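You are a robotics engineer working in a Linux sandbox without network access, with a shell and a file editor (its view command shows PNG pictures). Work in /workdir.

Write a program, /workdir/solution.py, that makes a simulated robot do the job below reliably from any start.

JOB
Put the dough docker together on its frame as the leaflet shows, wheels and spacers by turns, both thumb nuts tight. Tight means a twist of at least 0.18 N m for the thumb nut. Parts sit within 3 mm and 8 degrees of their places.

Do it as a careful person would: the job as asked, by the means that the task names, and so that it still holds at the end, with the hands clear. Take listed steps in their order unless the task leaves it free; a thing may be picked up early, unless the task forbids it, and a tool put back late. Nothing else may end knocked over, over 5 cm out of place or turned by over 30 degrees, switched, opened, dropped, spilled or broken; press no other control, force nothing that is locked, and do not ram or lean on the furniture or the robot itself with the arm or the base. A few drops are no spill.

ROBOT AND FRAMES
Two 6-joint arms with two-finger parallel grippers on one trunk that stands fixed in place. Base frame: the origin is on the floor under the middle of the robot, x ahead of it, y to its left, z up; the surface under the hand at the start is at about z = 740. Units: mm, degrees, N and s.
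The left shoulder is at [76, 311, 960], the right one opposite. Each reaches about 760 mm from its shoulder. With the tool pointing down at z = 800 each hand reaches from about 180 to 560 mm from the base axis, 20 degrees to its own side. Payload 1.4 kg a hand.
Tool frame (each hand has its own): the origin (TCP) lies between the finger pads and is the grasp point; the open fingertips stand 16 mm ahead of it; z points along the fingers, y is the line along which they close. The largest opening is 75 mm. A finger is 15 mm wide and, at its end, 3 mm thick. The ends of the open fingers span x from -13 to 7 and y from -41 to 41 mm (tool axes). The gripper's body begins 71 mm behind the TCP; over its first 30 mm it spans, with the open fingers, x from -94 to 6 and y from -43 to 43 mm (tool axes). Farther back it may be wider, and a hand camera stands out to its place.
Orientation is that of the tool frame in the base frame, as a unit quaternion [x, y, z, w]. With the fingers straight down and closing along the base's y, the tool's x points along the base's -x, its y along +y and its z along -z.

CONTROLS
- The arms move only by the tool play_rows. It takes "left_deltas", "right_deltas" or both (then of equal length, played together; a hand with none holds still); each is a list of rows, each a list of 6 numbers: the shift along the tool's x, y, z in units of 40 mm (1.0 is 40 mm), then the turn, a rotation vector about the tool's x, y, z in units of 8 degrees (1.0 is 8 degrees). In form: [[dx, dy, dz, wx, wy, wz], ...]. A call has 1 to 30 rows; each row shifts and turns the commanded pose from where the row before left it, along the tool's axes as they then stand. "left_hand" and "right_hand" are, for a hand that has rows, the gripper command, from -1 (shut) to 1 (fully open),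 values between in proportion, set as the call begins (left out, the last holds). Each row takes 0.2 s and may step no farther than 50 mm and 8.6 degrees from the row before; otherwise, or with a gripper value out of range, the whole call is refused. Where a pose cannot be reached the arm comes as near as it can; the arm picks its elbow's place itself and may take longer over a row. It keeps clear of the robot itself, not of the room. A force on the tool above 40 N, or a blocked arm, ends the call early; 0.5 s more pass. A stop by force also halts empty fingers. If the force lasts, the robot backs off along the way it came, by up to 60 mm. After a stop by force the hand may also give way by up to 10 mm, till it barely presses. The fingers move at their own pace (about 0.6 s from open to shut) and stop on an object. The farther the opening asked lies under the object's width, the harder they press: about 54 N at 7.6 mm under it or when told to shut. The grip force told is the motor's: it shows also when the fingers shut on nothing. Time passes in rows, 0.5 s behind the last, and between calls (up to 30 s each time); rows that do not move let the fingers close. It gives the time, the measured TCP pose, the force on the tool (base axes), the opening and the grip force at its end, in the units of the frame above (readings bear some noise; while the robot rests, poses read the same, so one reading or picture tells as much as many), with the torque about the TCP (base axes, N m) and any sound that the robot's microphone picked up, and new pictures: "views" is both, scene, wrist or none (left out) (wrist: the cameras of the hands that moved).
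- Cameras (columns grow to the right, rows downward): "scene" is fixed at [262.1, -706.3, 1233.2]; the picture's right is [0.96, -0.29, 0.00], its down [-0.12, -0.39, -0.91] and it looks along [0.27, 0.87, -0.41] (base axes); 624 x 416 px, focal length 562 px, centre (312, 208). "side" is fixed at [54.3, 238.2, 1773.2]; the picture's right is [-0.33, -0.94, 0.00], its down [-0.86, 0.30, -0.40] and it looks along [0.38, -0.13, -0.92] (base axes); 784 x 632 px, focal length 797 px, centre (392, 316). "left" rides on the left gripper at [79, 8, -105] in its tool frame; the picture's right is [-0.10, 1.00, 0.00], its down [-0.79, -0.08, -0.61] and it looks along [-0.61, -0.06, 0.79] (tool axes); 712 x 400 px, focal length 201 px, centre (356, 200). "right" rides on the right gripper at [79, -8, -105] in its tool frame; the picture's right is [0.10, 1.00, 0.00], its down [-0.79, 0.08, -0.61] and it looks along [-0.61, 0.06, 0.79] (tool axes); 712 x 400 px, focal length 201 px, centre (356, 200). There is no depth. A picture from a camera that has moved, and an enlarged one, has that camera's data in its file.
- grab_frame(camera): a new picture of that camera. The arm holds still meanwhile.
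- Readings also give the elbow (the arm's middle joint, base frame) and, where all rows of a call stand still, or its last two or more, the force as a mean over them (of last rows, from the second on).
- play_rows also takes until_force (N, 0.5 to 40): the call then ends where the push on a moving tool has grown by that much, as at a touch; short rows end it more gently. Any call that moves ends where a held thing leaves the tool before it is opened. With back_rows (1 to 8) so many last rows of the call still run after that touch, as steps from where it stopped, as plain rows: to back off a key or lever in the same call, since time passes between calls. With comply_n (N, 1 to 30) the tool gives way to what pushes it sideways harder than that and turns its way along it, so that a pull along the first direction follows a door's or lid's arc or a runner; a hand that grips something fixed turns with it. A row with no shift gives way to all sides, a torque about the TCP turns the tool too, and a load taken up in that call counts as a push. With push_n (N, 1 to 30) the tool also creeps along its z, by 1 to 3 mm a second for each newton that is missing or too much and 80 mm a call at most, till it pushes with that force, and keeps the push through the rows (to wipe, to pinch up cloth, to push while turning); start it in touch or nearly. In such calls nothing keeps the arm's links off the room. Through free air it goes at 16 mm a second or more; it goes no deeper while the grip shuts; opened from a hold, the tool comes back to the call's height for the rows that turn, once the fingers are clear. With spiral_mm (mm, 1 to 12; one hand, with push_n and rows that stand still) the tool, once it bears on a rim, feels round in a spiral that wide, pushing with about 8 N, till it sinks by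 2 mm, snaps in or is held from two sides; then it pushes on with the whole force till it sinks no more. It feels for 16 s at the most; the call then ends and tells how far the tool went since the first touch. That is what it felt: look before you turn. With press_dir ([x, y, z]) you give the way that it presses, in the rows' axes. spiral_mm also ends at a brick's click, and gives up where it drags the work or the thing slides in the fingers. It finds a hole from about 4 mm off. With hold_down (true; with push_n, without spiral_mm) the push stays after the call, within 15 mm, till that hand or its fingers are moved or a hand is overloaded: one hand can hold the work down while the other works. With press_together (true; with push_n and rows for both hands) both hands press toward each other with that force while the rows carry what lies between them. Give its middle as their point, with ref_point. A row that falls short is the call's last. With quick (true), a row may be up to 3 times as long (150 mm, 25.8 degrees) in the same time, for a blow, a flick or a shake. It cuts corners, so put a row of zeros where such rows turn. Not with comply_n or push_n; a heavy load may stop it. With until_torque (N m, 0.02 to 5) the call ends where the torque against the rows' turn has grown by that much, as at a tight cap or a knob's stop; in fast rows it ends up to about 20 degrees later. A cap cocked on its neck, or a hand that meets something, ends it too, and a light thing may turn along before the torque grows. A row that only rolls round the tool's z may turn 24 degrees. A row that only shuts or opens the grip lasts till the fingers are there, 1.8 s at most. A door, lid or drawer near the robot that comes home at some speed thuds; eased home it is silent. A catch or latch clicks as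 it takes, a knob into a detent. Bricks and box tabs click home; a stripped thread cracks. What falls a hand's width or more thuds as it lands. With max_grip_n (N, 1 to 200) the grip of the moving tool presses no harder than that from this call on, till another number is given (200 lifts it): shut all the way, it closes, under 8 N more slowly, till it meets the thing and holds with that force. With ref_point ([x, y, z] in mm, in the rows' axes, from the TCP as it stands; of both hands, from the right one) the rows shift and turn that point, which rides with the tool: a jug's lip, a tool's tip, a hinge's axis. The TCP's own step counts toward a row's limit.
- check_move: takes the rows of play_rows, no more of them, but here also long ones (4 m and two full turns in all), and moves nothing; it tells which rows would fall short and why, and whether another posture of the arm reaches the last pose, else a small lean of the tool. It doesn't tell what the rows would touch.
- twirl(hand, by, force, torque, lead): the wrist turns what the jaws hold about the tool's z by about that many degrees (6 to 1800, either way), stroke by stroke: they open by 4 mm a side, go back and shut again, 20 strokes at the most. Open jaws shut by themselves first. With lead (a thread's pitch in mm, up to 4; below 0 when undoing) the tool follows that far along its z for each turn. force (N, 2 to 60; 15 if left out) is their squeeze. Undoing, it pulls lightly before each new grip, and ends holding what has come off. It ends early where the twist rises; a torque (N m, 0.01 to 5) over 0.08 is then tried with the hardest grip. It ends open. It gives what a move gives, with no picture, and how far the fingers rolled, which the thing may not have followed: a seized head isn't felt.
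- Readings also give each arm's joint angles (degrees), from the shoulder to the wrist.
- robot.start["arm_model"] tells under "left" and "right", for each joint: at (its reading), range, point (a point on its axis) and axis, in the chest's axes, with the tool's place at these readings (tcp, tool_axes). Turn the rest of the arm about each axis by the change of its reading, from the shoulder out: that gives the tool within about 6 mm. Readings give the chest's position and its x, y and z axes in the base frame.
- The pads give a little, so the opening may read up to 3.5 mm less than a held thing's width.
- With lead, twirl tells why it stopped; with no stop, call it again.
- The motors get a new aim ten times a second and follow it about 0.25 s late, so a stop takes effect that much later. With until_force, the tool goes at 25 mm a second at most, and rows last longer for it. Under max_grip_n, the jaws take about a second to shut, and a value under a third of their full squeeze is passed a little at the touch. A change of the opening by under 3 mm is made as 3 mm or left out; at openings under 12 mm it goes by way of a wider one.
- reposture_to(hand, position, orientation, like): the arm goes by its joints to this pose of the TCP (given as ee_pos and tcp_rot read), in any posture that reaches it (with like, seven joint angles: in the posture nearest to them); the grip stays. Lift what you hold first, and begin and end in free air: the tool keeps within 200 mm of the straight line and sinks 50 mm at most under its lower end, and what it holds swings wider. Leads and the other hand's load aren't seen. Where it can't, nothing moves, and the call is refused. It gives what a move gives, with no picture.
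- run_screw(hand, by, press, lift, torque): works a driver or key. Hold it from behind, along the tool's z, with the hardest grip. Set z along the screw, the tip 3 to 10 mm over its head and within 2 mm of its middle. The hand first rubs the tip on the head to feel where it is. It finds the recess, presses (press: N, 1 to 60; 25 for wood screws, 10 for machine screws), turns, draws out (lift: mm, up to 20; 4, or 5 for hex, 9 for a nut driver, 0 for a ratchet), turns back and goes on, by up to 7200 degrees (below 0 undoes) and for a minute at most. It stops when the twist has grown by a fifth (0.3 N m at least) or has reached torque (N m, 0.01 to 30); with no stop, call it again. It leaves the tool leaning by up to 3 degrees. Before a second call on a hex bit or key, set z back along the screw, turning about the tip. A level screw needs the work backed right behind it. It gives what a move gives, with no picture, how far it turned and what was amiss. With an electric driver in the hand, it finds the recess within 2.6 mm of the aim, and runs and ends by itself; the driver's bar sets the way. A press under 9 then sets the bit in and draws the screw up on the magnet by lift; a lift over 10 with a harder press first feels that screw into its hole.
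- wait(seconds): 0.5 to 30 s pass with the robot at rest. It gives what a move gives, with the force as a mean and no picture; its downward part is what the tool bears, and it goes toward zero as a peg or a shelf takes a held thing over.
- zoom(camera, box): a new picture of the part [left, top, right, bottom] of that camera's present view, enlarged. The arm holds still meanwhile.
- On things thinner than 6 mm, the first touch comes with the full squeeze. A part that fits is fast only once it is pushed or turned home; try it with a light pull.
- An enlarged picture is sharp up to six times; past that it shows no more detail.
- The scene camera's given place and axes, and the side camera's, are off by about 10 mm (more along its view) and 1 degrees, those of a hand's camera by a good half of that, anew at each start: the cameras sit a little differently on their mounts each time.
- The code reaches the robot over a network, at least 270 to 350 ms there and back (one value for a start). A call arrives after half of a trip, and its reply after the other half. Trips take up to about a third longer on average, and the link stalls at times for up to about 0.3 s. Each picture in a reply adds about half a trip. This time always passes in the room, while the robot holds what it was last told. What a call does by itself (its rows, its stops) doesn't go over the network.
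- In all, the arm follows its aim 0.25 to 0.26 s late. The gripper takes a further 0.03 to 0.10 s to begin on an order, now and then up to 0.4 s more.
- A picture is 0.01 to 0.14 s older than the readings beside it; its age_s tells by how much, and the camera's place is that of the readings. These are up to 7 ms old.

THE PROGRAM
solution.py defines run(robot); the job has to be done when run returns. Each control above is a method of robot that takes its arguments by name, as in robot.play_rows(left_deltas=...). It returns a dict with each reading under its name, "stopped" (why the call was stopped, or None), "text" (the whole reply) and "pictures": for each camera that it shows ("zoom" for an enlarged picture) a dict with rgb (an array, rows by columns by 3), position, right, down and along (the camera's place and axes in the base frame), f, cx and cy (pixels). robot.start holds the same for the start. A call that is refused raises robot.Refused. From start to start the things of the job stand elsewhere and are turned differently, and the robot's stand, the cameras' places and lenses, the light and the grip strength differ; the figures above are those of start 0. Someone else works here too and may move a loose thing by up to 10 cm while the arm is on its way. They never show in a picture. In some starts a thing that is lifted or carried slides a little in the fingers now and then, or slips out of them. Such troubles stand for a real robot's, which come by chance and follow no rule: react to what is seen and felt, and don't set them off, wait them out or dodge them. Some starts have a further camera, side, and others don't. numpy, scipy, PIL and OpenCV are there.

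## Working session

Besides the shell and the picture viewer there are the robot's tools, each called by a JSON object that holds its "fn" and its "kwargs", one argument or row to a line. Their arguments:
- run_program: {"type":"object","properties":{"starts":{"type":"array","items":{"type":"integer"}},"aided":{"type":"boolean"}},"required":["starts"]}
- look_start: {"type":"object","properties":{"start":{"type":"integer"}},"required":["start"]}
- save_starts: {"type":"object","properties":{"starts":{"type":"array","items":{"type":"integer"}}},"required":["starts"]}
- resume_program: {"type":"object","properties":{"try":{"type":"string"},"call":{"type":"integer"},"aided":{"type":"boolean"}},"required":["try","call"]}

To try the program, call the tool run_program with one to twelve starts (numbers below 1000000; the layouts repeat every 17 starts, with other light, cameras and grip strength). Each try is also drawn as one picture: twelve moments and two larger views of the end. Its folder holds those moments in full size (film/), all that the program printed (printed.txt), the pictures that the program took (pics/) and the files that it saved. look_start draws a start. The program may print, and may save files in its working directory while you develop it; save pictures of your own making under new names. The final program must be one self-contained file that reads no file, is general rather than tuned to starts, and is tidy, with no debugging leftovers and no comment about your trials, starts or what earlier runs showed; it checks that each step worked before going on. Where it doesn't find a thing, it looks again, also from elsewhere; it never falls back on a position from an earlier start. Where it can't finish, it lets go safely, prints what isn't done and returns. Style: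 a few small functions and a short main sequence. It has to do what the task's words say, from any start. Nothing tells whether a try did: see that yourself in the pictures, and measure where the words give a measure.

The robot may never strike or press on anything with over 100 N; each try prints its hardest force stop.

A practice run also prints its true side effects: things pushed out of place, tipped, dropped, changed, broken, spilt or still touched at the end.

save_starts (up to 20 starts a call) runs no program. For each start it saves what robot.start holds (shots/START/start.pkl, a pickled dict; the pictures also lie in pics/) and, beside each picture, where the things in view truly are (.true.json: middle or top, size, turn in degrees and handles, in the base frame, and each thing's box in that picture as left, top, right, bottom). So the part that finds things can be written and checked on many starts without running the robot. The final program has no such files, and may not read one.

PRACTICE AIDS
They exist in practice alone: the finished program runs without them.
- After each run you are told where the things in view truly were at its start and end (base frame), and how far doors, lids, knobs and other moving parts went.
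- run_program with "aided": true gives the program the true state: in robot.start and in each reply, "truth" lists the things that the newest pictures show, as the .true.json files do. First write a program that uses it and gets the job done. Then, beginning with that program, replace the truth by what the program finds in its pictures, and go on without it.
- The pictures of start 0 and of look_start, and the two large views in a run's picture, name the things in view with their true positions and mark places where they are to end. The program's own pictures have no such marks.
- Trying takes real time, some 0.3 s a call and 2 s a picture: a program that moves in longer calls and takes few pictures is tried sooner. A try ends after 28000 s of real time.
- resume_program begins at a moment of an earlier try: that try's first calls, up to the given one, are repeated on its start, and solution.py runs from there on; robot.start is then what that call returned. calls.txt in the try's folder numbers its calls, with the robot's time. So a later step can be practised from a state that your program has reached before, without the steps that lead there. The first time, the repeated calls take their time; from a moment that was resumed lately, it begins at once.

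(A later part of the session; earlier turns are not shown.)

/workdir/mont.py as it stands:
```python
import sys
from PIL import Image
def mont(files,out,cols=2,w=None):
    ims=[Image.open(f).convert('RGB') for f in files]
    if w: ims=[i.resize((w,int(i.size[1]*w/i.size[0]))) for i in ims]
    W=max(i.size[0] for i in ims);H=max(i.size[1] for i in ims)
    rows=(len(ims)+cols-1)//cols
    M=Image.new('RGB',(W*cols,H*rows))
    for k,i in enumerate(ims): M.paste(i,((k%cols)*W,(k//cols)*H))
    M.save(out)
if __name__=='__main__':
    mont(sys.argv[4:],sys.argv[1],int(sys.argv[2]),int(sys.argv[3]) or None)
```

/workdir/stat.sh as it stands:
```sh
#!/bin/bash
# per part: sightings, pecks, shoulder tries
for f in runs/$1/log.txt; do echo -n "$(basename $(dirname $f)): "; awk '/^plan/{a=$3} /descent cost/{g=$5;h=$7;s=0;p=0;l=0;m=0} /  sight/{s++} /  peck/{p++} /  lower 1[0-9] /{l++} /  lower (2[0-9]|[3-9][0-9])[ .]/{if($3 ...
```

{"fn": "run_program", "kwargs": {
  "starts": [1,2,3,4,6,7,8,12,14,15],
  "aided": true
}}

```text
start 1: the program ran to its end; ended at 1871 s after 1365 calls; force stops 0; side effects: none; picture: runs/027_start1/film.png
truly, at the start (base frame, mm): spiked wheel middle [381.0, -155.0, 746.0], turned 104.0 degrees; spacer ring middle [433.0, -5.0, 746.0], turned 70.0 degrees; spiked wheel middle [629.0, -4.0, 746.0], turned 73.0 degrees; spacer ring middle [304.0, -47.0, 746.0], turned 149.0 degrees; spiked wheel middle [477.0, -257.0, 746.0], turned 18.0 degrees; spacer ring middle [624.0, 259.0, 746.0], turned 94.0 degrees; spiked wheel middle [563.0, -255.0, 746.0], turned 71.0 degrees; docker handle middle [526.0, 334.0, 763.0], turned -111.0 degrees; side plate middle [391.0, 314.0, 761.0], turned -102.0 degrees;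 thumb nut middle [320.0, 237.0, 752.0], turned -128.0 degrees; thumb nut middle [434.0, 254.0, 757.0], turned 144.0 degrees; dough docker frame middle [507.0, -60.0, 810.0], turned -90.0 degrees; parts board middle [430.0, 255.0, 762.0], turned -102.0 degrees; mozzarella slice middle [460.0, -398.0, 754.0], turned -30.0 degrees; black olive middle [526.0, -398.0, 757.0], turned 7.0 degrees; mozzarella slice middle [457.0, -462.0, 754.0], turned 30.0 degrees
truly, at the end (base frame, mm): spiked wheel middle [508.0, -35.0, 768.0], turned 108.0 degrees; spacer ring middle [508.0, -35.0, 780.0], turned 107.0 degrees; spiked wheel middle [508.0, -35.0, 840.0], turned 64.0 degrees; spacer ring middle [508.0, -34.0, 804.0], turned 52.0 degrees; spiked wheel middle [508.0, -35.0, 815.0], turned 64.0 degrees; spacer ring middle [508.0, -35.0, 827.0], turned 28.0 degrees; spiked wheel middle [508.0, -35.0, 792.0], turned 158.0 degrees; docker handle middle [500.0, -141.0, 803.0], turned -97.0 degrees; side plate middle [508.0, -60.0, 850.0], turned 89.0 degrees; thumb nut middle [320.0, 237.0, 752.0], turned -129.0 degrees; thumb nut middle [508.0, -34.0, 861.0], turned 47.0 degrees; mozzarella slice middle [460.0, -398.0, 754.0], turned -30.0 degrees; parts board middle [430.0, 255.0, 762.0], turned -102.0 degrees; mozzarella slice middle [457.0, -462.0, 754.0], turned 30.0 degrees; black olive middle [526.0, -398.0, 757.0], turned 7.0 degrees; mushroom cap middle [523.0, -462.0, 756.0], turned 67.0 degrees
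gave up 10 no thumb nut was found where a hand can take it
1871.0 103.245582193

start 2: the program crashed; ended at 794 s after 562 calls; force stops 0; side effects: none; picture: runs/027_start2/film.png
truly, at the start (base frame, mm): spiked wheel middle [378.0, -121.0, 746.0], turned 34.0 degrees; spacer ring middle [513.0, -270.0, 746.0], turned -109.0 degrees; spiked wheel middle [636.0, -166.0, 746.0], turned 154.0 degrees; spacer ring middle [604.0, 17.0, 746.0], turned 113.0 degrees; spiked wheel middle [432.0, -298.0, 746.0], turned -140.0 degrees; spacer ring middle [400.0, -190.0, 746.0], turned -151.0 degrees; spiked wheel middle [597.0, -309.0, 746.0], turned -87.0 degrees; docker handle middle [382.0, 111.0, 751.0], turned 93.0 degrees; side plate middle [511.0, 289.0, 761.0], turned -95.0 degrees; thumb nut middle [348.0, 297.0, 747.0], turned -174.0 degrees; thumb nut middle [557.0, 214.0, 757.0], turned -159.0 degrees; dough docker frame middle [507.0, -60.0, 810.0], turned -90.0 degrees; mozzarella slice middle [460.0, -398.0, 754.0], turned -30.0 degrees; black olive middle [526.0, -398.0, 757.0], turned 7.0 degrees; parts board middle [556.0, 235.0, 762.0], turned -95.0 degrees; mozzarella slice middle [457.0, -462.0, 754.0], turned 30.0 degrees
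truly, at the end (base frame, mm): spiked wheel middle [507.0, -35.0, 768.0], turned 37.0 degrees; spacer ring middle [507.0, -34.0, 780.0], turned -78.0 degrees; spiked wheel middle [507.0, -34.0, 815.0], turned 157.0 degrees; spacer ring middle [507.0, -34.0, 804.0], turned 110.0 degrees; spiked wheel middle [507.0, -34.0, 839.0], turned -59.0 degrees; spacer ring middle [507.0, -34.0, 827.0], turned 160.0 degrees; spiked wheel middle [507.0, -34.0, 792.0], turned -114.0 degrees; docker handle middle [507.0, -141.0, 803.0], turned -90.0 degrees; side plate middle [507.0, -61.0, 850.0], turned 90.0 degrees; thumb nut middle [348.0, 297.0, 747.0], turned -174.0 degrees; thumb nut middle [507.0, -86.0, 869.0], turned -170.0 degrees; dough docker frame middle [507.0, -60.0, 810.0], turned -90.0 degrees; mozzarella slice middle [460.0, -398.0, 754.0], turned -30.0 degrees; leaflet middle [811.0, -96.0, 873.0], turned -94.0 degrees; mozzarella slice middle [457.0, -462.0, 754.0], turned 30.0 degrees; black olive middle [526.0, -398.0, 757.0], turned 7.0 degrees
Traceback (most recent call last):
  File "solution.py", line 1692, in run
    persist(bench,tighten,thing,seat)
    ~~~~~~~^^^^^^^^^^^^^^^^^^^^^^^^^^
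  File "solution.py", line 1576, in persist
    return step(bench, *arguments)
  File "solution.py", line 1660, in tighten
    arm.travel(work.path(-25)[0], opening=NUT.opening + 2)
    ~~~~~~~~~~^^^^^^^^^^^^^^^^^^^^^^^^^^^^^^^^^^^^^^^^^^^^
  File "solution.py", line 744, in travel
    self.move(*marks, goal, mm=36, deg=7, opening=opening)
    ~~~~~~~~~^^^^^^^^^^^^^^^^^^^^^^^^^^^^^^^^^^^^^^^^^^^^^
  File "solution.py", line 706, in move
    return self.play(path[1:], **options)
           ~~~~~~~~~^^^^^^^^^^^^^^^^^^^^^
  File "solution.py", line 692, in play
    if not self.command(twist(inv(aims[:-1]) @ aims[1:]) / np.repeat([40, 8 * DEG], 3), **options):
           ~~~~~~~~~~~~^^^^^^^^^^^^^^^^^^^^^^^^^^^^^^^^^^^^^^^^^^^^^^^^^^^^^^^^^^^^^^^^^^^^^^^^^^^
  File "solution.py", line 670, in command
    self.take(self.robot.play_rows(**{self.side + '_deltas': np.round(rows, 6).tolist()}, **options))
              ~~~~~~~~~~~~~~~~~~~~^^^^^^^^^^^^^^^^^^^^^^^^^^^^^^^^^^^^^^^^^^^^^^^^^^^^^^^^^^^^^^^^^^
  File "solution.py", line 498, in f
    x=getattr(s.r,k)(**kw);s.n+=1;s.t=x.get('time',s.t)
Refused: row 9 steps farther than a row can; nothing moved

start 3: the program ran to its end; ended at 1219 s after 808 calls; force stops 0; side effects: none; picture: runs/027_start3/film.png
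truly, at the start (base frame, mm): spiked wheel middle [412.0, -171.0, 746.0], turned 179.0 degrees; spacer ring middle [419.0, 16.0, 746.0], turned 146.0 degrees; spiked wheel middle [535.0, -211.0, 746.0], turned 5.0 degrees; spacer ring middle [615.0, -182.0, 746.0], turned 146.0 degrees; spiked wheel middle [331.0, -166.0, 746.0], turned 169.0 degrees; spacer ring middle [639.0, -227.0, 746.0], turned -132.0 degrees; spiked wheel middle [597.0, -295.0, 746.0], turned -73.0 degrees; docker handle middle [637.0, 100.0, 751.0], turned 65.0 degrees; side plate middle [501.0, 283.0, 761.0], turned -99.0 degrees; thumb nut middle [364.0, 242.0, 747.0], turned -34.0 degrees; thumb nut middle [520.0, 204.0, 757.0], turned 159.0 degrees; dough docker frame middle [507.0, -60.0, 810.0], turned -90.0 degrees; mozzarella slice middle [460.0, -398.0, 754.0], turned -30.0 degrees; parts board middle [543.0, 226.0, 762.0], turned -99.0 degrees; black olive middle [526.0, -398.0, 757.0], turned 7.0 degrees; mozzarella slice middle [457.0, -462.0, 754.0], turned 30.0 degrees
truly, at the end (base frame, mm): spiked wheel middle [508.0, -35.0, 792.0], turned -165.0 degrees; spacer ring middle [508.0, -35.0, 780.0], turned 71.0 degrees; spiked wheel middle [508.0, -35.0, 815.0], turned -28.0 degrees; spacer ring middle [508.0, -35.0, 804.0], turned 152.0 degrees; spiked wheel middle [508.0, -35.0, 768.0], turned 179.0 degrees; spacer ring middle [508.0, -35.0, 827.0], turned -98.0 degrees; spiked wheel middle [508.0, -35.0, 839.0], turned -54.0 degrees; docker handle middle [506.0, -141.0, 803.0], turned -91.0 degrees; side plate middle [508.0, -61.0, 850.0], turned -91.0 degrees; thumb nut middle [364.0, 242.0, 747.0], turned -34.0 degrees; thumb nut middle [508.0, -34.0, 859.0],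 turned -117.0 degrees; mozzarella slice middle [460.0, -398.0, 754.0], turned -30.0 degrees; mozzarella slice middle [457.0, -462.0, 754.0], turned 30.0 degrees; black olive middle [526.0, -398.0, 757.0], turned 7.0 degrees; mushroom cap middle [523.0, -462.0, 756.0], turned 67.0 degrees; parts board middle [543.0, 226.0, 762.0], turned -99.0 degrees
gave up 10 no thumb nut was found where a hand can take it
1218.8 82.380622836

start 4: the program ran to its end; ended at 669 s after 469 calls; force stops 0; side effects: docker frame tipped; picture: runs/027_start4/film.png
truly, at the start (base frame, mm): spiked wheel middle [428.0, -165.0, 746.0], turned -108.0 degrees; spacer ring middle [391.0, -4.0, 746.0], turned 166.0 degrees; spiked wheel middle [684.0, -203.0, 746.0], turned -2.0 degrees; spacer ring middle [477.0, -61.0, 746.0], turned -40.0 degrees; spiked wheel middle [536.0, -289.0, 746.0], turned 178.0 degrees; spacer ring middle [427.0, -53.0, 746.0], turned 103.0 degrees; spiked wheel middle [686.0, -309.0, 746.0], turned 177.0 degrees; docker handle middle [610.0, 356.0, 758.0], turned 26.0 degrees; side plate middle [511.0, 302.0, 761.0], turned -97.0 degrees; thumb nut middle [450.0, 151.0, 753.0], turned 44.0 degrees; thumb nut middle [518.0, 99.0, 747.0], turned -107.0 degrees; dough docker frame middle [557.0, -60.0, 810.0], turned -90.0 degrees; parts board middle [555.0, 246.0, 762.0], turned -97.0 degrees
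truly, at the end (base frame, mm): spiked wheel middle [549.0, -55.0, 780.0], turned -50.0 degrees; spacer ring middle [477.0, -105.0, 769.0], turned 113.0 degrees; spiked wheel middle [447.0, -137.0, 746.0], turned -110.0 degrees; spacer ring middle [536.0, -65.0, 777.0], turned -51.0 degrees; spiked wheel middle [508.0, -83.0, 774.0], turned -51.0 degrees; spacer ring middle [499.0, -91.0, 772.0], turned 124.0 degrees; spiked wheel middle [489.0, -97.0, 771.0], turned 65.0 degrees; docker handle middle [568.0, -171.0, 760.0], turned -54.0 degrees; side plate middle [511.0, 302.0, 761.0], turned -97.0 degrees; thumb nut middle [450.0, 151.0, 753.0], turned 44.0 degrees; thumb nut middle [518.0, 99.0, 747.0], turned -107.0 degrees; mozzarella slice middle [510.0, -398.0, 754.0], turned -30.0 degrees; mozzarella slice middle [507.0, -462.0, 754.0], turned 30.0 degrees; parts board middle [555.0, 246.0, 762.0], turned -97.0 degrees; black olive middle [576.0, -398.0, 757.0], turned 7.0 degrees; mushroom cap middle [573.0, -462.0, 756.0], turned 67.0 degrees
gave up 7 no handle was found where a hand can take it
668.4 47.319721897

start 6: the program ran to its end; ended at 774 s after 389 calls; force stops 0; side effects: none; picture: runs/027_start6/film.png
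truly, at the start (base frame, mm): spiked wheel middle [404.0, -139.0, 746.0], turned 17.0 degrees; spacer ring middle [569.0, -7.0, 746.0], turned -107.0 degrees; spiked wheel middle [636.0, -130.0, 746.0], turned -119.0 degrees; spacer ring middle [679.0, -55.0, 746.0], turned 174.0 degrees; spiked wheel middle [323.0, -268.0, 746.0], turned -116.0 degrees; spacer ring middle [416.0, -68.0, 746.0], turned -25.0 degrees; spiked wheel middle [522.0, -273.0, 746.0], turned 124.0 degrees; docker handle middle [510.0, 246.0, 761.0], turned 64.0 degrees; side plate middle [464.0, 263.0, 761.0], turned -90.0 degrees; thumb nut middle [432.0, 68.0, 747.0], turned 65.0 degrees; thumb nut middle [492.0, 168.0, 757.0], turned -96.0 degrees; dough docker frame middle [507.0, -60.0, 810.0], turned -90.0 degrees; mozzarella slice middle [460.0, -398.0, 754.0], turned -30.0 degrees; black olive middle [526.0, -398.0, 757.0], turned 7.0 degrees; mozzarella slice middle [457.0, -462.0, 754.0], turned 30.0 degrees; parts board middle [513.0, 213.0, 762.0], turned -90.0 degrees
truly, at the end (base frame, mm): spiked wheel middle [404.0, -139.0, 746.0], turned 17.0 degrees; spacer ring middle [569.0, -7.0, 746.0], turned -107.0 degrees; spiked wheel middle [636.0, -130.0, 746.0], turned -119.0 degrees; spacer ring middle [679.0, -55.0, 746.0], turned 174.0 degrees; spiked wheel middle [323.0, -268.0, 746.0], turned -116.0 degrees; spacer ring middle [416.0, -68.0, 746.0], turned -25.0 degrees; spiked wheel middle [522.0, -273.0, 746.0], turned 124.0 degrees; docker handle middle [510.0, 246.0, 761.0], turned 64.0 degrees; side plate middle [464.0, 263.0, 761.0], turned -90.0 degrees; thumb nut middle [508.0, -34.0, 861.0], turned 29.0 degrees; thumb nut middle [507.0, -86.0, 861.0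], turned -142.0 degrees; mozzarella slice middle [460.0, -398.0, 754.0], turned -30.0 degrees; mozzarella slice middle [457.0, -462.0, 754.0], turned 30.0 degrees; black olive middle [526.0, -398.0, 757.0], turned 7.0 degrees; parts board middle [513.0, 213.0, 762.0], turned -90.0 degrees; mushroom cap middle [523.0, -462.0, 756.0], turned 67.0 degrees
773.5 42.880313966

start 7: the program ran to its end; ended at 1157 s after 773 calls; force stops 0; side effects: none; picture: runs/027_start7/film.png
truly, at the start (base frame, mm): spiked wheel middle [367.0, -127.0, 746.0], turned -43.0 degrees; spacer ring middle [509.0, 103.0, 746.0], turned 147.0 degrees; spiked wheel middle [609.0, -175.0, 746.0], turned 36.0 degrees; spacer ring middle [406.0, 17.0, 746.0], turned 134.0 degrees; spiked wheel middle [349.0, -296.0, 746.0], turned 124.0 degrees; spacer ring middle [354.0, 138.0, 746.0], turned -153.0 degrees; spiked wheel middle [450.0, -247.0, 746.0], turned 158.0 degrees; docker handle middle [570.0, 326.0, 761.0], turned 14.0 degrees; side plate middle [430.0, 326.0, 761.0], turned -90.0 degrees; thumb nut middle [414.0, 66.0, 747.0], turned 50.0 degrees; thumb nut middle [616.0, -62.0, 747.0], turned -125.0 degrees; dough docker frame middle [507.0, -60.0, 810.0], turned -90.0 degrees; mozzarella slice middle [460.0, -398.0, 754.0], turned -30.0 degrees; parts board middle [481.0, 276.0, 762.0], turned -90.0 degrees; black olive middle [526.0, -398.0, 757.0], turned 7.0 degrees; mozzarella slice middle [457.0, -462.0, 754.0], turned 30.0 degrees
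truly, at the end (base frame, mm): spiked wheel middle [508.0, -35.0, 768.0], turned -45.0 degrees; spacer ring middle [507.0, -34.0, 804.0], turned 141.0 degrees; spiked wheel middle [507.0, -35.0, 816.0], turned 17.0 degrees; spacer ring middle [508.0, -35.0, 780.0], turned 63.0 degrees; spiked wheel middle [508.0, -34.0, 839.0], turned -161.0 degrees; spacer ring middle [508.0, -34.0, 827.0], turned 156.0 degrees; spiked wheel middle [508.0, -34.0, 792.0], turned -179.0 degrees; docker handle middle [505.0, -141.0, 803.0], turned -91.0 degrees; side plate middle [507.0, -60.0, 850.0], turned 88.0 degrees; thumb nut middle [508.0, -34.0, 860.0], turned -29.0 degrees; thumb nut middle [582.0, -64.0, 747.0], turned -162.0 degrees; mozzarella slice middle [460.0, -398.0, 754.0], turned -30.0 degrees; mozzarella slice middle [457.0, -462.0, 754.0], turned 30.0 degrees; parts board middle [481.0, 276.0, 762.0], turned -90.0 degrees; black olive middle [526.0, -398.0, 757.0], turned 7.0 degrees; mushroom cap middle [523.0, -462.0, 756.0], turned 67.0 degrees
gave up 10 no thumb nut was found where a hand can take it
1157.1 68.332411367

start 8: the program ran to its end; ended at 1516 s after 979 calls; force stops 0; side effects: none; picture: runs/027_start8/film.png
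truly, at the start (base frame, mm): spiked wheel middle [360.0, -81.0, 746.0], turned 14.0 degrees; spacer ring middle [641.0, 250.0, 746.0], turned -155.0 degrees; spiked wheel middle [613.0, -19.0, 746.0], turned 45.0 degrees; spacer ring middle [446.0, -88.0, 746.0], turned -117.0 degrees; spiked wheel middle [423.0, -210.0, 746.0], turned -129.0 degrees; spacer ring middle [417.0, 63.0, 746.0], turned 108.0 degrees; spiked wheel middle [548.0, -274.0, 746.0], turned -44.0 degrees; docker handle middle [362.0, 160.0, 761.0], turned 179.0 degrees; side plate middle [366.0, 285.0, 761.0], turned -91.0 degrees; thumb nut middle [381.0, 202.0, 757.0], turned 158.0 degrees; thumb nut middle [414.0, 254.0, 757.0], turned 104.0 degrees; parts board middle [415.0, 234.0, 762.0], turned -91.0 degrees; dough docker frame middle [507.0, -60.0, 810.0], turned -90.0 degrees; mozzarella slice middle [460.0, -398.0, 754.0], turned -30.0 degrees; black olive middle [526.0, -398.0, 757.0], turned 7.0 degrees; mozzarella slice middle [457.0, -462.0, 754.0], turned 30.0 degrees
truly, at the end (base frame, mm): spiked wheel middle [508.0, -35.0, 768.0], turned -8.0 degrees; spacer ring middle [508.0, -34.0, 828.0], turned 175.0 degrees; spiked wheel middle [508.0, -34.0, 840.0], turned 55.0 degrees; spacer ring middle [508.0, -34.0, 804.0], turned -175.0 degrees; spiked wheel middle [508.0, -34.0, 816.0], turned 153.0 degrees; spacer ring middle [508.0, -34.0, 780.0], turned 44.0 degrees; spiked wheel middle [508.0, -34.0, 792.0], turned -78.0 degrees; docker handle middle [505.0, -141.0, 804.0], turned -91.0 degrees; side plate middle [507.0, -60.0, 851.0], turned 88.0 degrees; thumb nut middle [506.0, -86.0, 861.0], turned 175.0 degrees; thumb nut middle [508.0, -34.0, 860.0], turned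 74.0 degrees; mozzarella slice middle [460.0, -398.0, 754.0], turned -30.0 degrees; parts board middle [415.0, 234.0, 762.0], turned -91.0 degrees; mozzarella slice middle [457.0, -462.0, 754.0], turned 30.0 degrees; black olive middle [526.0, -398.0, 757.0], turned 7.0 degrees; mushroom cap middle [523.0, -462.0, 756.0], turned 67.0 degrees
1515.9 73.279250217

start 12: the program ran to its end; ended at 1458 s after 942 calls; force stops 0; side effects: none; picture: runs/027_start12/film.png
truly, at the start (base frame, mm): spiked wheel middle [357.0, -35.0, 746.0], turned -158.0 degrees; spacer ring middle [477.0, -96.0, 746.0], turned 42.0 degrees; spiked wheel middle [618.0, -62.0, 746.0], turned 175.0 degrees; spacer ring middle [606.0, 52.0, 746.0], turned 109.0 degrees; spiked wheel middle [401.0, -159.0, 746.0], turned -111.0 degrees; spacer ring middle [444.0, 74.0, 746.0], turned 67.0 degrees; spiked wheel middle [740.0, -158.0, 746.0], turned 101.0 degrees; docker handle middle [350.0, 179.0, 751.0], turned -43.0 degrees; side plate middle [523.0, 363.0, 761.0], turned -99.0 degrees; thumb nut middle [395.0, 343.0, 747.0], turned 18.0 degrees; thumb nut middle [577.0, 218.0, 757.0], turned 150.0 degrees; mozzarella slice middle [457.0, -362.0, 754.0], turned 30.0 degrees; dough docker frame middle [507.0, 40.0, 810.0], turned -90.0 degrees; mozzarella slice middle [460.0, -298.0, 754.0], turned -30.0 degrees; mushroom cap middle [523.0, -362.0, 756.0], turned 67.0 degrees; black olive middle [526.0, -298.0, 757.0], turned 7.0 degrees
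truly, at the end (base frame, mm): spiked wheel middle [508.0, 66.0, 768.0], turned 179.0 degrees; spacer ring middle [508.0, 66.0, 804.0], turned 58.0 degrees; spiked wheel middle [508.0, 66.0, 840.0], turned -171.0 degrees; spacer ring middle [508.0, 66.0, 828.0], turned 117.0 degrees; spiked wheel middle [508.0, 66.0, 792.0], turned -116.0 degrees; spacer ring middle [508.0, 66.0, 780.0], turned 113.0 degrees; spiked wheel middle [508.0, 66.0, 816.0], turned 92.0 degrees; docker handle middle [506.0, -40.0, 804.0], turned -91.0 degrees; side plate middle [507.0, 41.0, 850.0], turned 88.0 degrees; thumb nut middle [506.0, 14.0, 861.0], turned 133.0 degrees; thumb nut middle [508.0, 66.0, 860.0], turned 154.0 degrees; mozzarella slice middle [457.0, -362.0, 754.0], turned 30.0 degrees; mozzarella slice middle [460.0, -298.0, 754.0], turned -30.0 degrees; mushroom cap middle [523.0, -362.0, 756.0], turned 67.0 degrees; black olive middle [526.0, -298.0, 757.0], turned 7.0 degrees; prep board middle [557.0, -330.0, 744.0], turned -90.0 degrees
1457.6 67.53548874

start 14: the program ran to its end; ended at 741 s after 491 calls; force stops 0; side effects: docker frame tipped; picture: runs/027_start14/film.png
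truly, at the start (base frame, mm): spiked wheel middle [472.0, -190.0, 746.0], turned 58.0 degrees; spacer ring middle [424.0, 12.0, 746.0], turned 45.0 degrees; spiked wheel middle [621.0, -124.0, 746.0], turned 121.0 degrees; spacer ring middle [342.0, 114.0, 746.0], turned -157.0 degrees; spiked wheel middle [418.0, -282.0, 746.0], turned -90.0 degrees; spacer ring middle [593.0, -210.0, 746.0], turned -81.0 degrees; spiked wheel middle [589.0, -289.0, 746.0], turned 159.0 degrees; docker handle middle [447.0, -1.0, 751.0], turned -95.0 degrees; side plate middle [524.0, 290.0, 761.0], turned -93.0 degrees; thumb nut middle [323.0, 274.0, 747.0], turned 120.0 degrees; thumb nut middle [572.0, 253.0, 757.0], turned 55.0 degrees; mozzarella slice middle [457.0, -462.0, 754.0], turned 30.0 degrees; mozzarella slice middle [460.0, -398.0, 754.0], turned -30.0 degrees; dough docker frame middle [507.0, -60.0, 810.0], turned -90.0 degrees; mushroom cap middle [523.0, -462.0, 756.0], turned 67.0 degrees; parts board middle [571.0, 237.0, 762.0], turned -93.0 degrees
truly, at the end (base frame, mm): spiked wheel middle [502.0, 56.0, 769.0], turned 150.0 degrees; spacer ring middle [520.0, 88.0, 766.0], turned 151.0 degrees; spiked wheel middle [514.0, 77.0, 767.0], turned 148.0 degrees; spacer ring middle [496.0, 46.0, 770.0], turned 145.0 degrees; spiked wheel middle [527.0, 99.0, 766.0], turned 179.0 degrees; spacer ring middle [508.0, 67.0, 768.0], turned -31.0 degrees; spiked wheel middle [490.0, 36.0, 771.0], turned 146.0 degrees; docker handle middle [596.0, 7.0, 760.0], turned -31.0 degrees; side plate middle [557.0, 97.0, 759.0], turned 135.0 degrees; thumb nut middle [323.0, 274.0, 747.0], turned 120.0 degrees; thumb nut middle [581.0, 89.0, 763.0], turned -35.0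 degrees; mozzarella slice middle [460.0, -398.0, 754.0], turned -30.0 degrees; mozzarella slice middle [457.0, -462.0, 754.0], turned 30.0 degrees; black olive middle [526.0, -398.0, 757.0], turned 7.0 degrees; mushroom cap middle [523.0, -462.0, 756.0], turned 67.0 degrees; prep board middle [557.0, -430.0, 744.0], turned -90.0 degrees
gave up 9 the frame is not to be seen in its nest
741.3 64.655631873

start 15: the program crashed; ended at 109 s after 78 calls; force stops 0; side effects: none; picture: runs/027_start15/film.png
truly, at the start (base frame, mm): spiked wheel middle [450.0, -184.0, 746.0], turned 123.0 degrees; spacer ring middle [636.0, -74.0, 746.0], turned -141.0 degrees; spiked wheel middle [636.0, -182.0, 746.0], turned -110.0 degrees; spacer ring middle [522.0, 72.0, 746.0], turned -177.0 degrees; spiked wheel middle [456.0, -271.0, 746.0], turned 107.0 degrees; spacer ring middle [555.0, -200.0, 746.0], turned -178.0 degrees; spiked wheel middle [580.0, -264.0, 746.0], turned 3.0 degrees; docker handle middle [634.0, -46.0, 760.0], turned -85.0 degrees; side plate middle [364.0, 307.0, 761.0], turned -93.0 degrees; thumb nut middle [441.0, 115.0, 747.0], turned -179.0 degrees; thumb nut middle [389.0, 70.0, 747.0], turned -52.0 degrees; dough docker frame middle [507.0, -60.0, 810.0], turned -90.0 degrees; parts board middle [411.0, 254.0, 762.0], turned -93.0 degrees; mozzarella slice middle [460.0, -398.0, 754.0], turned -30.0 degrees; black olive middle [526.0, -398.0, 757.0], turned 7.0 degrees; mozzarella slice middle [457.0, -462.0, 754.0], turned 30.0 degrees
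truly, at the end (base frame, mm): spiked wheel middle [450.0, -184.0, 746.0], turned 123.0 degrees; spacer ring middle [636.0, -74.0, 746.0], turned -141.0 degrees; spiked wheel middle [636.0, -182.0, 746.0], turned -110.0 degrees; spacer ring middle [522.0, 72.0, 746.0], turned -177.0 degrees; spiked wheel middle [456.0, -271.0, 746.0], turned 107.0 degrees; spacer ring middle [555.0, -200.0, 746.0], turned -178.0 degrees; spiked wheel middle [580.0, -264.0, 746.0], turned 3.0 degrees; docker handle middle [634.0, -46.0, 760.0], turned -85.0 degrees; side plate middle [364.0, 307.0, 761.0], turned -93.0 degrees; thumb nut middle [441.0, 115.0, 747.0], turned -179.0 degrees; thumb nut middle [389.0, 70.0, 747.0], turned -52.0 degrees; dough docker frame middle [507.0, -60.0, 810.0], turned -90.0 degrees; mozzarella slice middle [460.0, -398.0, 754.0], turned -30.0 degrees; mozzarella slice middle [457.0, -462.0, 754.0], turned 30.0 degrees; parts board middle [411.0, 254.0, 762.0], turned -93.0 degrees; black olive middle [526.0, -398.0, 757.0], turned 7.0 degrees
Traceback (most recent call last):
  File "solution.py", line 1685, in run
    bench=Bench(arms,nest);bench.survey([LEAFLET,BOARD]+PARTS)
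                           ~~~~~~~~~~~~^^^^^^^^^^^^^^^^^^^^^^^
  File "solution.py", line 1119, in survey
    picture = view_bench(arm, view)
  File "solution.py", line 977, in view_bench
    arm.travel(pointing(arm.base + rot(azimuth * Z) @ [reach, 0, height], azimuth, tilt * DEG), opening=75)
    ~~~~~~~~~~^^^^^^^^^^^^^^^^^^^^^^^^^^^^^^^^^^^^^^^^^^^^^^^^^^^^^^^^^^^^^^^^^^^^^^^^^^^^^^^^^^^^^^^^^^^^^
  File "solution.py", line 744, in travel
    self.move(*marks, goal, mm=36, deg=7, opening=opening)
    ~~~~~~~~~^^^^^^^^^^^^^^^^^^^^^^^^^^^^^^^^^^^^^^^^^^^^^
  File "solution.py", line 706, in move
    return self.play(path[1:], **options)
           ~~~~~~~~~^^^^^^^^^^^^^^^^^^^^^
  File "solution.py", line 692, in play
    if not self.command(twist(inv(aims[:-1]) @ aims[1:]) / np.repeat([40, 8 * DEG], 3), **options):
           ~~~~~~~~~~~~^^^^^^^^^^^^^^^^^^^^^^^^^^^^^^^^^^^^^^^^^^^^^^^^^^^^^^^^^^^^^^^^^^^^^^^^^^^
  File "solution.py", line 670, in command
    self.take(self.robot.play_rows(**{self.side + '_deltas': np.round(rows, 6).tolist()}, **options))
              ~~~~~~~~~~~~~~~~~~~~^^^^^^^^^^^^^^^^^^^^^^^^^^^^^^^^^^^^^^^^^^^^^^^^^^^^^^^^^^^^^^^^^^
  File "solution.py", line 498, in f
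    x=getattr(s.r,k)(**kw);s.n+=1;s.t=x.get('time',s.t)
Refused: row 9 steps farther than a row can; nothing moved
```

```bash
cd /workdir; head -1 runs/027_start6/log.txt; ./stat.sh '027_*' | cut -c1-700; grep "TIGHT\|CAUGHT" runs/027_*/log.txt
```

```text
/workdir/runs/027_start6
027_start1: whl g9 h-42 s4 p1 l1 m0 | spr g1 h0 s8 p1 l4 m0 | whr g1 h0 s7 p1 l4 m0 | spr g1 h18 s9 p2 l3 m0 | whr g1 h8 s7 p1 l4 m0 | spl g1 h-35 s5 p1 l4 m0 | whl g1 h-35 s10 p2 l1 m0 | [T handle is no longer] hal g1 h-114 s5 p1 l2 m0 | [T side plate would not] [T side plate would not] [T side plate would not] [T side plate would not] sil g1 h-89 s5 p1 l3 m0 | thl g1 h-42 s9 p1 l0 m0 | [T thumb nut was found] [T thumb nut was found] [T thumb nut was found] [T thumb nut was found] [T thumb nut was found] [T thumb nut was found] [T thumb nut was found] 
027_start12: whl g9 h-43 s5 p1 l3 m0 | spl g1 h-30 s4 p1 l1 m0 | whl g1 h-43 s9 p1 l1 m0 | spl g1 h-30 s7 p1 l1 m0 | [T wheel is not to] whr g1 h10 s9 p1 l3 m0 | spl g1 h-30 s6 p1 l4 m0 | whl g1 h-30 s6 p1 l4 m0 | hal g1 h-82 s5 p1 l2 m0 | sil g1 h-90 s6 p2 l1 m0 | [T thumb nut is no] thl g1 h-32 s5 p1 l0 m0 | thl g1 h-31 s8 p4 l0 m0 | 
027_start14: whr g25 h1 s6 p1 l4 m0 | spr g1 h1 s5 p1 l4 m0 | whr g1 h0 s4 p1 l1 m0 | spr g1 h19 s6 p1 l2 m0 | whr g1 h7 s5 p1 l1 m0 | spr g1 h30 s6 p1 l4 m0 | whr g1 h19 s6 p1 l4 m0 | hal g1 h-104 s4 p1 l2 m0 | sil g1 h-87 s6 p1 l2 m0 | thl g1 h-44 s5 p1 l0 m0 | [T fingers slipped off the] [T thumb nut is not] [T frame is not to] [T frame is not to] [T frame is not to] [T frame is not to] [T frame is not to] 
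027_start15: 
027_start2: whl g9 h-42 s4 p1 l1 m0 | spr g1 h0 s7 p1 l1 m0 | whr g1 h3 s7 p1 l1 m0 | [T spacer is not where] [T spacer is no longer] spl g1 h-35 s4 p1 l1 m0 | whr g1 h5 s11 p2 l4 m0 | spr g1 h30 s8 p2 l1 m0 | whr g1 h19 s5 p1 l3 m0 | hal g1 h-114 s5 p1 l2 m0 | sil g1 h-89 s8 p1 l17 m0 | thl g1 h-35 s7 p1 l0 m0 | 
027_start3: whl g9 h-41 s5 p1 l1 m0 | spr g1 h0 s5 p1 l2 m0 | whl g1 h-46 s6 p1 l3 m0 | spr g1 h19 s8 p1 l1 m0 | whr g1 h10 s5 p1 l4 m0 | spr g1 h31 s13 p3 l4 m0 | whr g1 h20 s7 p1 l1 m0 | hal g1 h-105 s5 p1 l2 m0 | [T left arm was stopped:] sil g1 h-88 s15 p5 l4 m0 | thl g1 h-40 s5 p1 l0 m0 | [T thumb nut was found] [T thumb nut was found] [T thumb nut was found] [T thumb nut was found] [T thumb nut was found] [T thumb nut was found] [T thumb nut was found] 
027_start4: whl g1 h-35 s4 p1 l1 m0 | spr g1 h2 s8 p1 l4 m0 | whr g1 h-3 s5 p1 l2 m0 | spl g1 h-33 s6 p1 l1 m0 | whr g1 h8 s7 p1 l4 m0 | spr g1 h32 s5 p1 l4 m0 | whr g1 h18 s9 p3 l1 m0 | [T handle is not where] [T handle is not where] [T handle is not to] [T handle was found where] [T handle was found where] [T handle was found where] [T handle was found where] 
027_start6: [T thumb nut is not] [T thumb nut is not] [T thumb nut is not] thr g1 h31 s5 p1 l0 m0 | [T thumb nut is no] thr g1 h25 s7 p2 l0 m0 | 
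027_start7: whl g1 h-40 s6 p1 l4 m0 | [T spacer is no longer] spr g1 h0 s8 p1 l1 m0 | whr g1 h-1 s4 p1 l1 m0 | spl g1 h-35 s5 p1 l1 m0 | whr g1 h12 s6 p1 l2 m0 | spr g1 h30 s5 p1 l1 m0 | whr g1 h18 s9 p1 l2 m0 | hal g1 h-105 s8 p1 l2 m0 | [T side plate is not] sil g1 h-89 s11 p1 l3 m0 | [T thumb nut is not] thr g1 h33 s5 p1 l0 m0 | [T thumb nut is not] [T thumb nut was found] [T thumb nut was found] [T thumb nut was found] [T thumb nut was found] [T thumb nut was found] [T thumb nut was found] 
027_start8: whl g1 h-43 s5 p1 l4 m0 | spr g1 h-1 s5 p1 l1 m0 | whr g1 h-5 s8 p1 l4 m0 | spr g1 h17 s4 p1 l1 m0 | whr g1 h6 s7 p1 l3 m0 | spl g1 h-37 s4 p1 l1 m0 | whl g1 h-36 s9 p2 l1 m0 | [T left arm was stopped:] hal g1 h-115 s6 p2 l2 m0 | sil g1 h-90 s11 p5 l2 m0 | thr g1 h22 s7 p2 l0 m0 | [T thumb nut does not] [T thumb nut does not] [T thumb nut does not] thl g1 h-43 s7 p2 l0 m0 | 
runs/027_start1/log.txt:TIGHT 19 12.30 12.27 t 1844.20
runs/027_start12/log.txt:TIGHT 21 13.24 12.13 t 1003.70
runs/027_start12/log.txt:TIGHT 22 13.27 14.19 t 1449.20
runs/027_start3/log.txt:TIGHT 25 14.64 14.95 t 1191.20
runs/027_start6/log.txt:TIGHT 19 12.94 12.60 t 448.80
runs/027_start6/log.txt:TIGHT 19 11.89 12.26 t 765.60
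runs/027_start7/log.txt:TIGHT 23 14.37 14.37 t 1103.30
runs/027_start8/log.txt:TIGHT 6 13.16 13.00 t 1079.50
runs/027_start8/log.txt:TIGHT 22 13.61 13.85 t 1507.20
```

```bash
cd /workdir; cat > prof.py <<'E'
import sys,re,glob
for f in sorted(glob.glob(f'runs/{sys.argv[1]}/log.txt')):
    out=[];print('==',f.split('/')[1])
    for l in open(f):
        if l.startswith('   turned'):
            t=re.findall(r'\[([^\]]*)\]',l);out.append('%s:%s'%(l.split()[1],t[1].split(',')[2].strip()))
        elif l.startswith('    probe'):
            m=re.search(r"'yaws', (-?\d+)\.0, (-?\d+)",l)
            if m:out[-1]+='(%s)'%m[1]
        elif l.startswith('  stroke'):out.append('|d'+l.split()[3])
        elif l.startswith('TIGHT') or (l.startswith('TROUBLE') and out):
            print(' '.join(out[-int(sys.argv[2]):]),l.strip()[:60]);out=[]
E
python3 prof.py '027_*' 30
```

```text
== 027_start1
16:0.09 16:0.06 16:0.09 16:0.07 |d11.13 16:0.09 16:0.06 1:0.08 2:0.09 3:0.03 4:0.09 5:0.07 6:0.07 7:0.07 8:0.09 9:0.11 10:0.08 11:0.05 12:0.04 13:0.04 14:0.03 15:0.03 16:-0.03 1:0.06 2:0.06 3:0.12 4:0.24(61) 5:0.26(55) 6:0.24(48) 7:0.89(47) TIGHT 19 12.30 12.27 t 1844.20
== 027_start12
3:0.04 4:0.05 5:0.07 6:0.1 7:0.07 8:0.14 9:0.12 10:0.1 11:0.09 12:0.08 13:0.12 14:0.06 15:0.04 16:0.08 1:0.05 2:0.01 3:0.03 4:0.12 5:0.07 6:0.09 7:0.16 8:0.18(168) 9:0.18(162) 10:0.36(155) 11:0.28(154) 12:0.28(153) 13:0.37(149) 14:0.48(144) 15:0.49(139) 16:0.76(133) TIGHT 21 13.24 12.13 t 1003.70
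1:0.2(-73) 2:0.21(-79) 3:0.22(-86) 4:0.38(-92) 5:0.34(-98) 6:0.28(-105) 7:0.28(-110) 8:0.37(-116) 9:0.39(-121) 10:0.32(-127) 11:0.23(-128) 12:0.3(-128) 13:0.46(-133) 14:0.43(-140) 15:0.38(-146) 16:0.42(-153) 1:0.55(-158) 2:0.51(-163) 3:0.45(-169) 4:0.61(-175) 5:0.48(-180) 6:0.52(174) 7:0.49(169) 8:0.6(163) 9:0.46(162) 10:0.47(160) 11:0.37(160) 12:0.62(159) 13:0.51(156) 14:0.94(154) TIGHT 22 13.27 14.19 t 1449.20
== 027_start14
|d5.01 16:0.05 16:0.12 16:0.12 16:0.04 TROUBLE the fingers slipped off the thumb nut
== 027_start15
== 027_start2
== 027_start3
9:0.06 10:0.09 11:0.05 12:0.1 13:0.06 14:0.07 15:0.08 16:0.06 |d14.26 1:0.04 2:0.02 3:0.04 4:0.09 5:0.06 6:0.08 7:0.07 8:0.08 9:0.12 10:0.08 11:0.09 12:0.11 13:0.09 14:0.09 15:0.05 16:0.01 1:0.61(-117) 2:0.43(-117) 3:0.23(-117) 4:0.31(-117) 5:0.84(-117) TIGHT 25 14.64 14.95 t 1191.20
== 027_start4
== 027_start6
12:0.07 13:0.05 14:0.08 15:0.08 16:0.05 1:0.08 2:0.09 3:0.07 4:0.09 5:0.04 6:0.05 7:0.06 8:0.11 9:0.11 10:0.04 11:0.1 12:0.12 13:0.06 14:0.11 15:0.05 16:0.08 1:0.07 2:0.07 3:0.05 4:0.16 5:0.19(44) 6:0.25(38) 7:0.27(36) 8:0.3(30) 9:0.75(29) TIGHT 19 12.94 12.60 t 448.80
16:-0.01 16:0.08 16:0.05 16:0.1 |d6.03 16:0.11 16:0.11 16:0.05 16:0.06 |d7.73 16:0.1 16:0.08 16:0.04 16:0.1 |d9.14 16:0.1 16:0.09 16:0.08 16:0.09 |d10.72 16:0.1 16:0.09 16:0.07 1:0.07 2:0.05 3:0.16 4:0.19(-125) 5:0.28(-132) 6:0.3(-138) 7:0.7(-142) TIGHT 19 11.89 12.26 t 765.60
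== 027_start7
5:0.11 6:0.08 7:0.05 8:0.07 9:0.1 10:0.11 11:0.06 12:0.06 13:0.04 14:0.05 15:0.02 16:0.08 1:0.08 2:0.04 3:0.02 4:0.08 5:0.06 6:0.08 7:0.04 8:0.07 9:0.07 10:0.06 11:0.1 12:0.07 13:0.05 14:0.06 15:0.08 16:0.09 1:0.36(-29) 2:0.71(-29) TIGHT 23 14.37 14.37 t 1103.30
== 027_start8
|d6.07 16:0.06 16:0.06 16:0.06 16:0.06 TROUBLE the thumb nut does not sit on its stud
|d7.71 16:0.04 16:0.09 16:0.12 16:0.06 |d8.95 16:0.04 16:0.08 16:0.06 16:0.09 |d10.50 16:0.05 16:0.04 16:0.09 16:0.05 TROUBLE the thumb nut does not sit on its stud
6:0.09 7:0.06 8:0.07 9:0.09 10:0.05 11:0.07 12:0.06 13:0.03 14:0.08 15:0.0 16:0.07 1:0.02 2:0.07 3:0.08 4:0.03 5:0.04 6:0.09 7:0.08 8:0.13 9:0.17(-148) 10:0.2(-155) 11:0.42(-161) 12:0.54(-167) 13:0.46(-172) 14:0.34(-173) 15:0.2(-174) 16:0.36(-174) 1:0.61(-175) 2:0.55(179) 3:0.64(175) TIGHT 6 13.16 13.00 t 1079.50
7:0.06 8:0.06 9:0.07 10:0.1 11:0.06 12:0.2(-139) 13:0.12 14:0.2(-152) 15:0.17(-158) 16:0.28(-165) 1:0.21(-170) 2:0.17(-177) 3:0.19(177) 4:0.29(171) 5:0.28(165) 6:0.43(159) 7:0.32(153) 8:0.33(146) 9:0.31(141) 10:0.36(134) 11:0.34(128) 12:0.45(122) 13:0.37(116) 14:0.42(110) 15:0.43(104) 16:0.58(97) 1:0.6(92) 2:0.54(85) 3:0.56(80) 4:0.7(74) TIGHT 22 13.61 13.85 t 1507.20
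```

```bash
cd /workdir; grep -h SOUND runs/027_*/log.txt | cut -c1-200 | sort | uniq -c; python3 prof.py '027_start[37]' 140 | sed 's/[0-9]*:0\.//g'; for s in 1 3 7 6 8 12; do echo "== $s"; grep -A4 "  peck" runs/027_start$s/log.txt | grep -B4 -A1 "found \[.* [89]\.[0-9]* *\]" | grep "peck\|found" | tail -4| tr '\n' ' '; echo; grep "  stroke" runs/027_start$s/log.txt | awk '{printf "%s:%s ",$2,$4}'; echo; grep -B3 "SEATED side" runs/027_start$s/log.txt | cut -c1-200 | grep -v measure; done
```

```text
      1   SOUND heard: thud
== 027_start3
16:-0.07 06 05 |d11.55 07 07 08 09 07 08 08 12 07 09 1 08 09 13 03 07 03 06 04 02 05 08 1 07 04 08 09 07 07 09 08 08 06 08 1 03 08 12 07 04 07 04 1 07 08 1 04 04 07 |d13.06 05 02 05 07 08 07 06 03 06 04 09 06 05 02 07 12 08 08 04 05 09 06 1 11 06 09 07 04 05 01 05 06 03 07 09 4:-0.01 04 0 09 02 04 09 14 13 02 06 1 12 06 12 11 1 1 05 09 03 06 09 05 1 06 07 08 06 |d14.26 04 02 04 09 06 08 07 08 12 08 09 11 09 09 05 01 61(-117) 43(-117) 23(-117) 31(-117) 84(-117) TIGHT 25 14.64 14.95 t 1191.20
== 027_start7
|d5.22 04 05 05 06 |d6.92 08 06 07 04 |d8.42 09 04 08 05 |d10.06 02 07 06 05 |d11.59 05 04 05 08 06 08 04 1 1 08 11 13 03 05 03 1 05 06 09 06 08 1 08 04 05 03 12 1 1 05 06 06 04 07 09 04 04 04 06 07 12 05 07 06 09 07 08 05 01 |d13.20 1 09 07 07 1 08 03 08 09 06 06 01 09 09 08 12 07 08 05 06 11 08 05 07 1 11 06 06 04 05 02 08 08 04 02 08 06 08 04 07 07 06 1 07 05 06 08 09 36(-29) 71(-29) TIGHT 23 14.37 14.37 t 1103.30
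== 1

0:5.00 4:6.43 8:8.05 12:9.42 16:11.13 
  sight 0.68 [-1.43 -2.27 -0.42] [-0.27  0.39 -0.45] miss [ 2.61 -1.35  1.03] ('true', [1.0, -1.0, 40.0], 'tilts', 3, 0, 'yaws', 90.0, -90.0)
  found [1.28 1.48 1.  ] 3.08
SEATED side plate t 1522.30
== 3

0:5.36 4:7.10 8:8.57 12:9.89 16:11.55 20:13.06 24:14.26 
  sight 0.72 [-0.04  0.27 -0.21] [-0.47  0.3  -0.29] miss [ 0.67  1.88 -0.05] ('true', [-1.0, 0.0, 40.0], 'tilts', 3, 0, 'yaws', -90.0, -90.0)
  found [0.11 0.32 0.34] 3.29
SEATED side plate t 718.20
== 7

0:5.22 4:6.92 8:8.42 12:10.06 16:11.59 20:13.20 
  sight 0.74 [ 0.14 -0.35  0.53] [-0.62  0.12  0.17] miss [ 0.2   0.65 -0.16] ('true', [0.0, 0.0, 40.0], 'tilts', 3, 0, 'yaws', 90.0, -90.0)
  found [0.34 0.25 0.57] 2.92
SEATED side plate t 683.40
== 6

0:5.68 4:7.29 8:8.84 12:10.16 16:11.78 0:5.00 4:6.03 8:7.73 12:9.14 16:10.72 
== 8

0:6.07 0:7.71 4:8.95 8:10.50 0:11.41 4:12.38 0:5.06 4:6.54 8:8.20 12:9.46 16:11.22 20:12.83 
  sight 0.76 [ 0.05 -2.11  0.92] [-0.28 -0.03 -0.6 ] miss [ 0.94 -0.39  0.5 ] ('true', [1.0, 0.0, 40.0], 'tilts', 3, 0, 'yaws', 90.0, -90.0)
  found [0.82 1.11 0.65] 3.17
SEATED side plate t 637.50
== 12

0:5.03 4:6.53 8:8.26 12:9.76 16:11.31 20:12.85 0:5.00 4:6.13 8:8.00 12:9.92 16:10.95 20:12.49 
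  sight 0.58 [-0.25  1.58 -0.24] [-0.36  0.39 -0.48] miss [-0.23 -0.56 -0.04] ('true', [1.0, 0.0, 40.0], 'tilts', 3, 0, 'yaws', 89.0, -91.0)
  found [0.12 0.69 0.53] 3.12
SEATED side plate t 639.60
```

```bash
cd /workdir; f(){ ls runs/027_start$1/*m_thumb.jpg | tail -$2 | head -1; }; python3 mont.py a.png 3 600 $(f 1 1) $(f 3 1) $(f 7 1) $(f 6 1) $(f 8 1) $(f 12 1); grep -n "TIGHT" -B3 runs/027_start{1,3,7,8,12}/log.txt | grep sight | cut -c1-220
```

```text
runs/027_start1/log.txt-771-  sight 0.64 [ 0.97 -0.6  -0.06] [ 0.29 -0.1   0.33] miss [ 1.93  0.12 -0.05] ('true', [1.0, 26.0, 51.0], 'tilts', 0, 0, 'yaws', 47.0, -91.0)
runs/027_start3/log.txt-574-  sight 0.86 [ 1.11 -0.39  0.25] [ 0.06 -0.2  -0.19] miss [0.64 0.57 0.69] ('true', [1.0, 26.0, 49.0], 'tilts', 0, 0, 'yaws', -117.0, -91.0)
runs/027_start7/log.txt-497-  sight 0.79 [-0.24 -0.22  1.43] [ 0.11 -0.2   0.08] miss [-0.01  2.    2.15] ('true', [1.0, 26.0, 50.0], 'tilts', 0, 0, 'yaws', -29.0, -91.0)
runs/027_start8/log.txt-513-  sight 0.77 [1.08 2.01 0.39] [ 0.5  -1.01  0.07] miss [-0.53  0.75 -0.42] ('true', [-1.0, -26.0, 51.0], 'tilts', 0, 0, 'yaws', 175.0, -91.0)
runs/027_start8/log.txt-683-  sight 0.75 [1.16 0.94 1.28] [ 0.3  -0.75 -0.5 ] miss [-0.18  2.09  0.97] ('true', [1.0, 26.0, 50.0], 'tilts', 0, 0, 'yaws', 74.0, -91.0)
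runs/027_start12/log.txt-475-  sight 0.84 [-0.25  0.01 -1.7 ] [ 0.39 -0.12 -0.54] miss [2.5  0.12 0.71] ('true', [-1.0, -26.0, 51.0], 'tilts', 0, 0, 'yaws', 133.0, -91.0)
runs/027_start12/log.txt-652-  sight 0.42 [ 1.85 -0.86 -2.58] [ 1.29 -0.53 -0.86] miss [ 2.39 -0.61 -1.63] ('true', [1.0, 26.0, 50.0], 'tilts', 0, 0, 'yaws', 154.0, -91.0)
```

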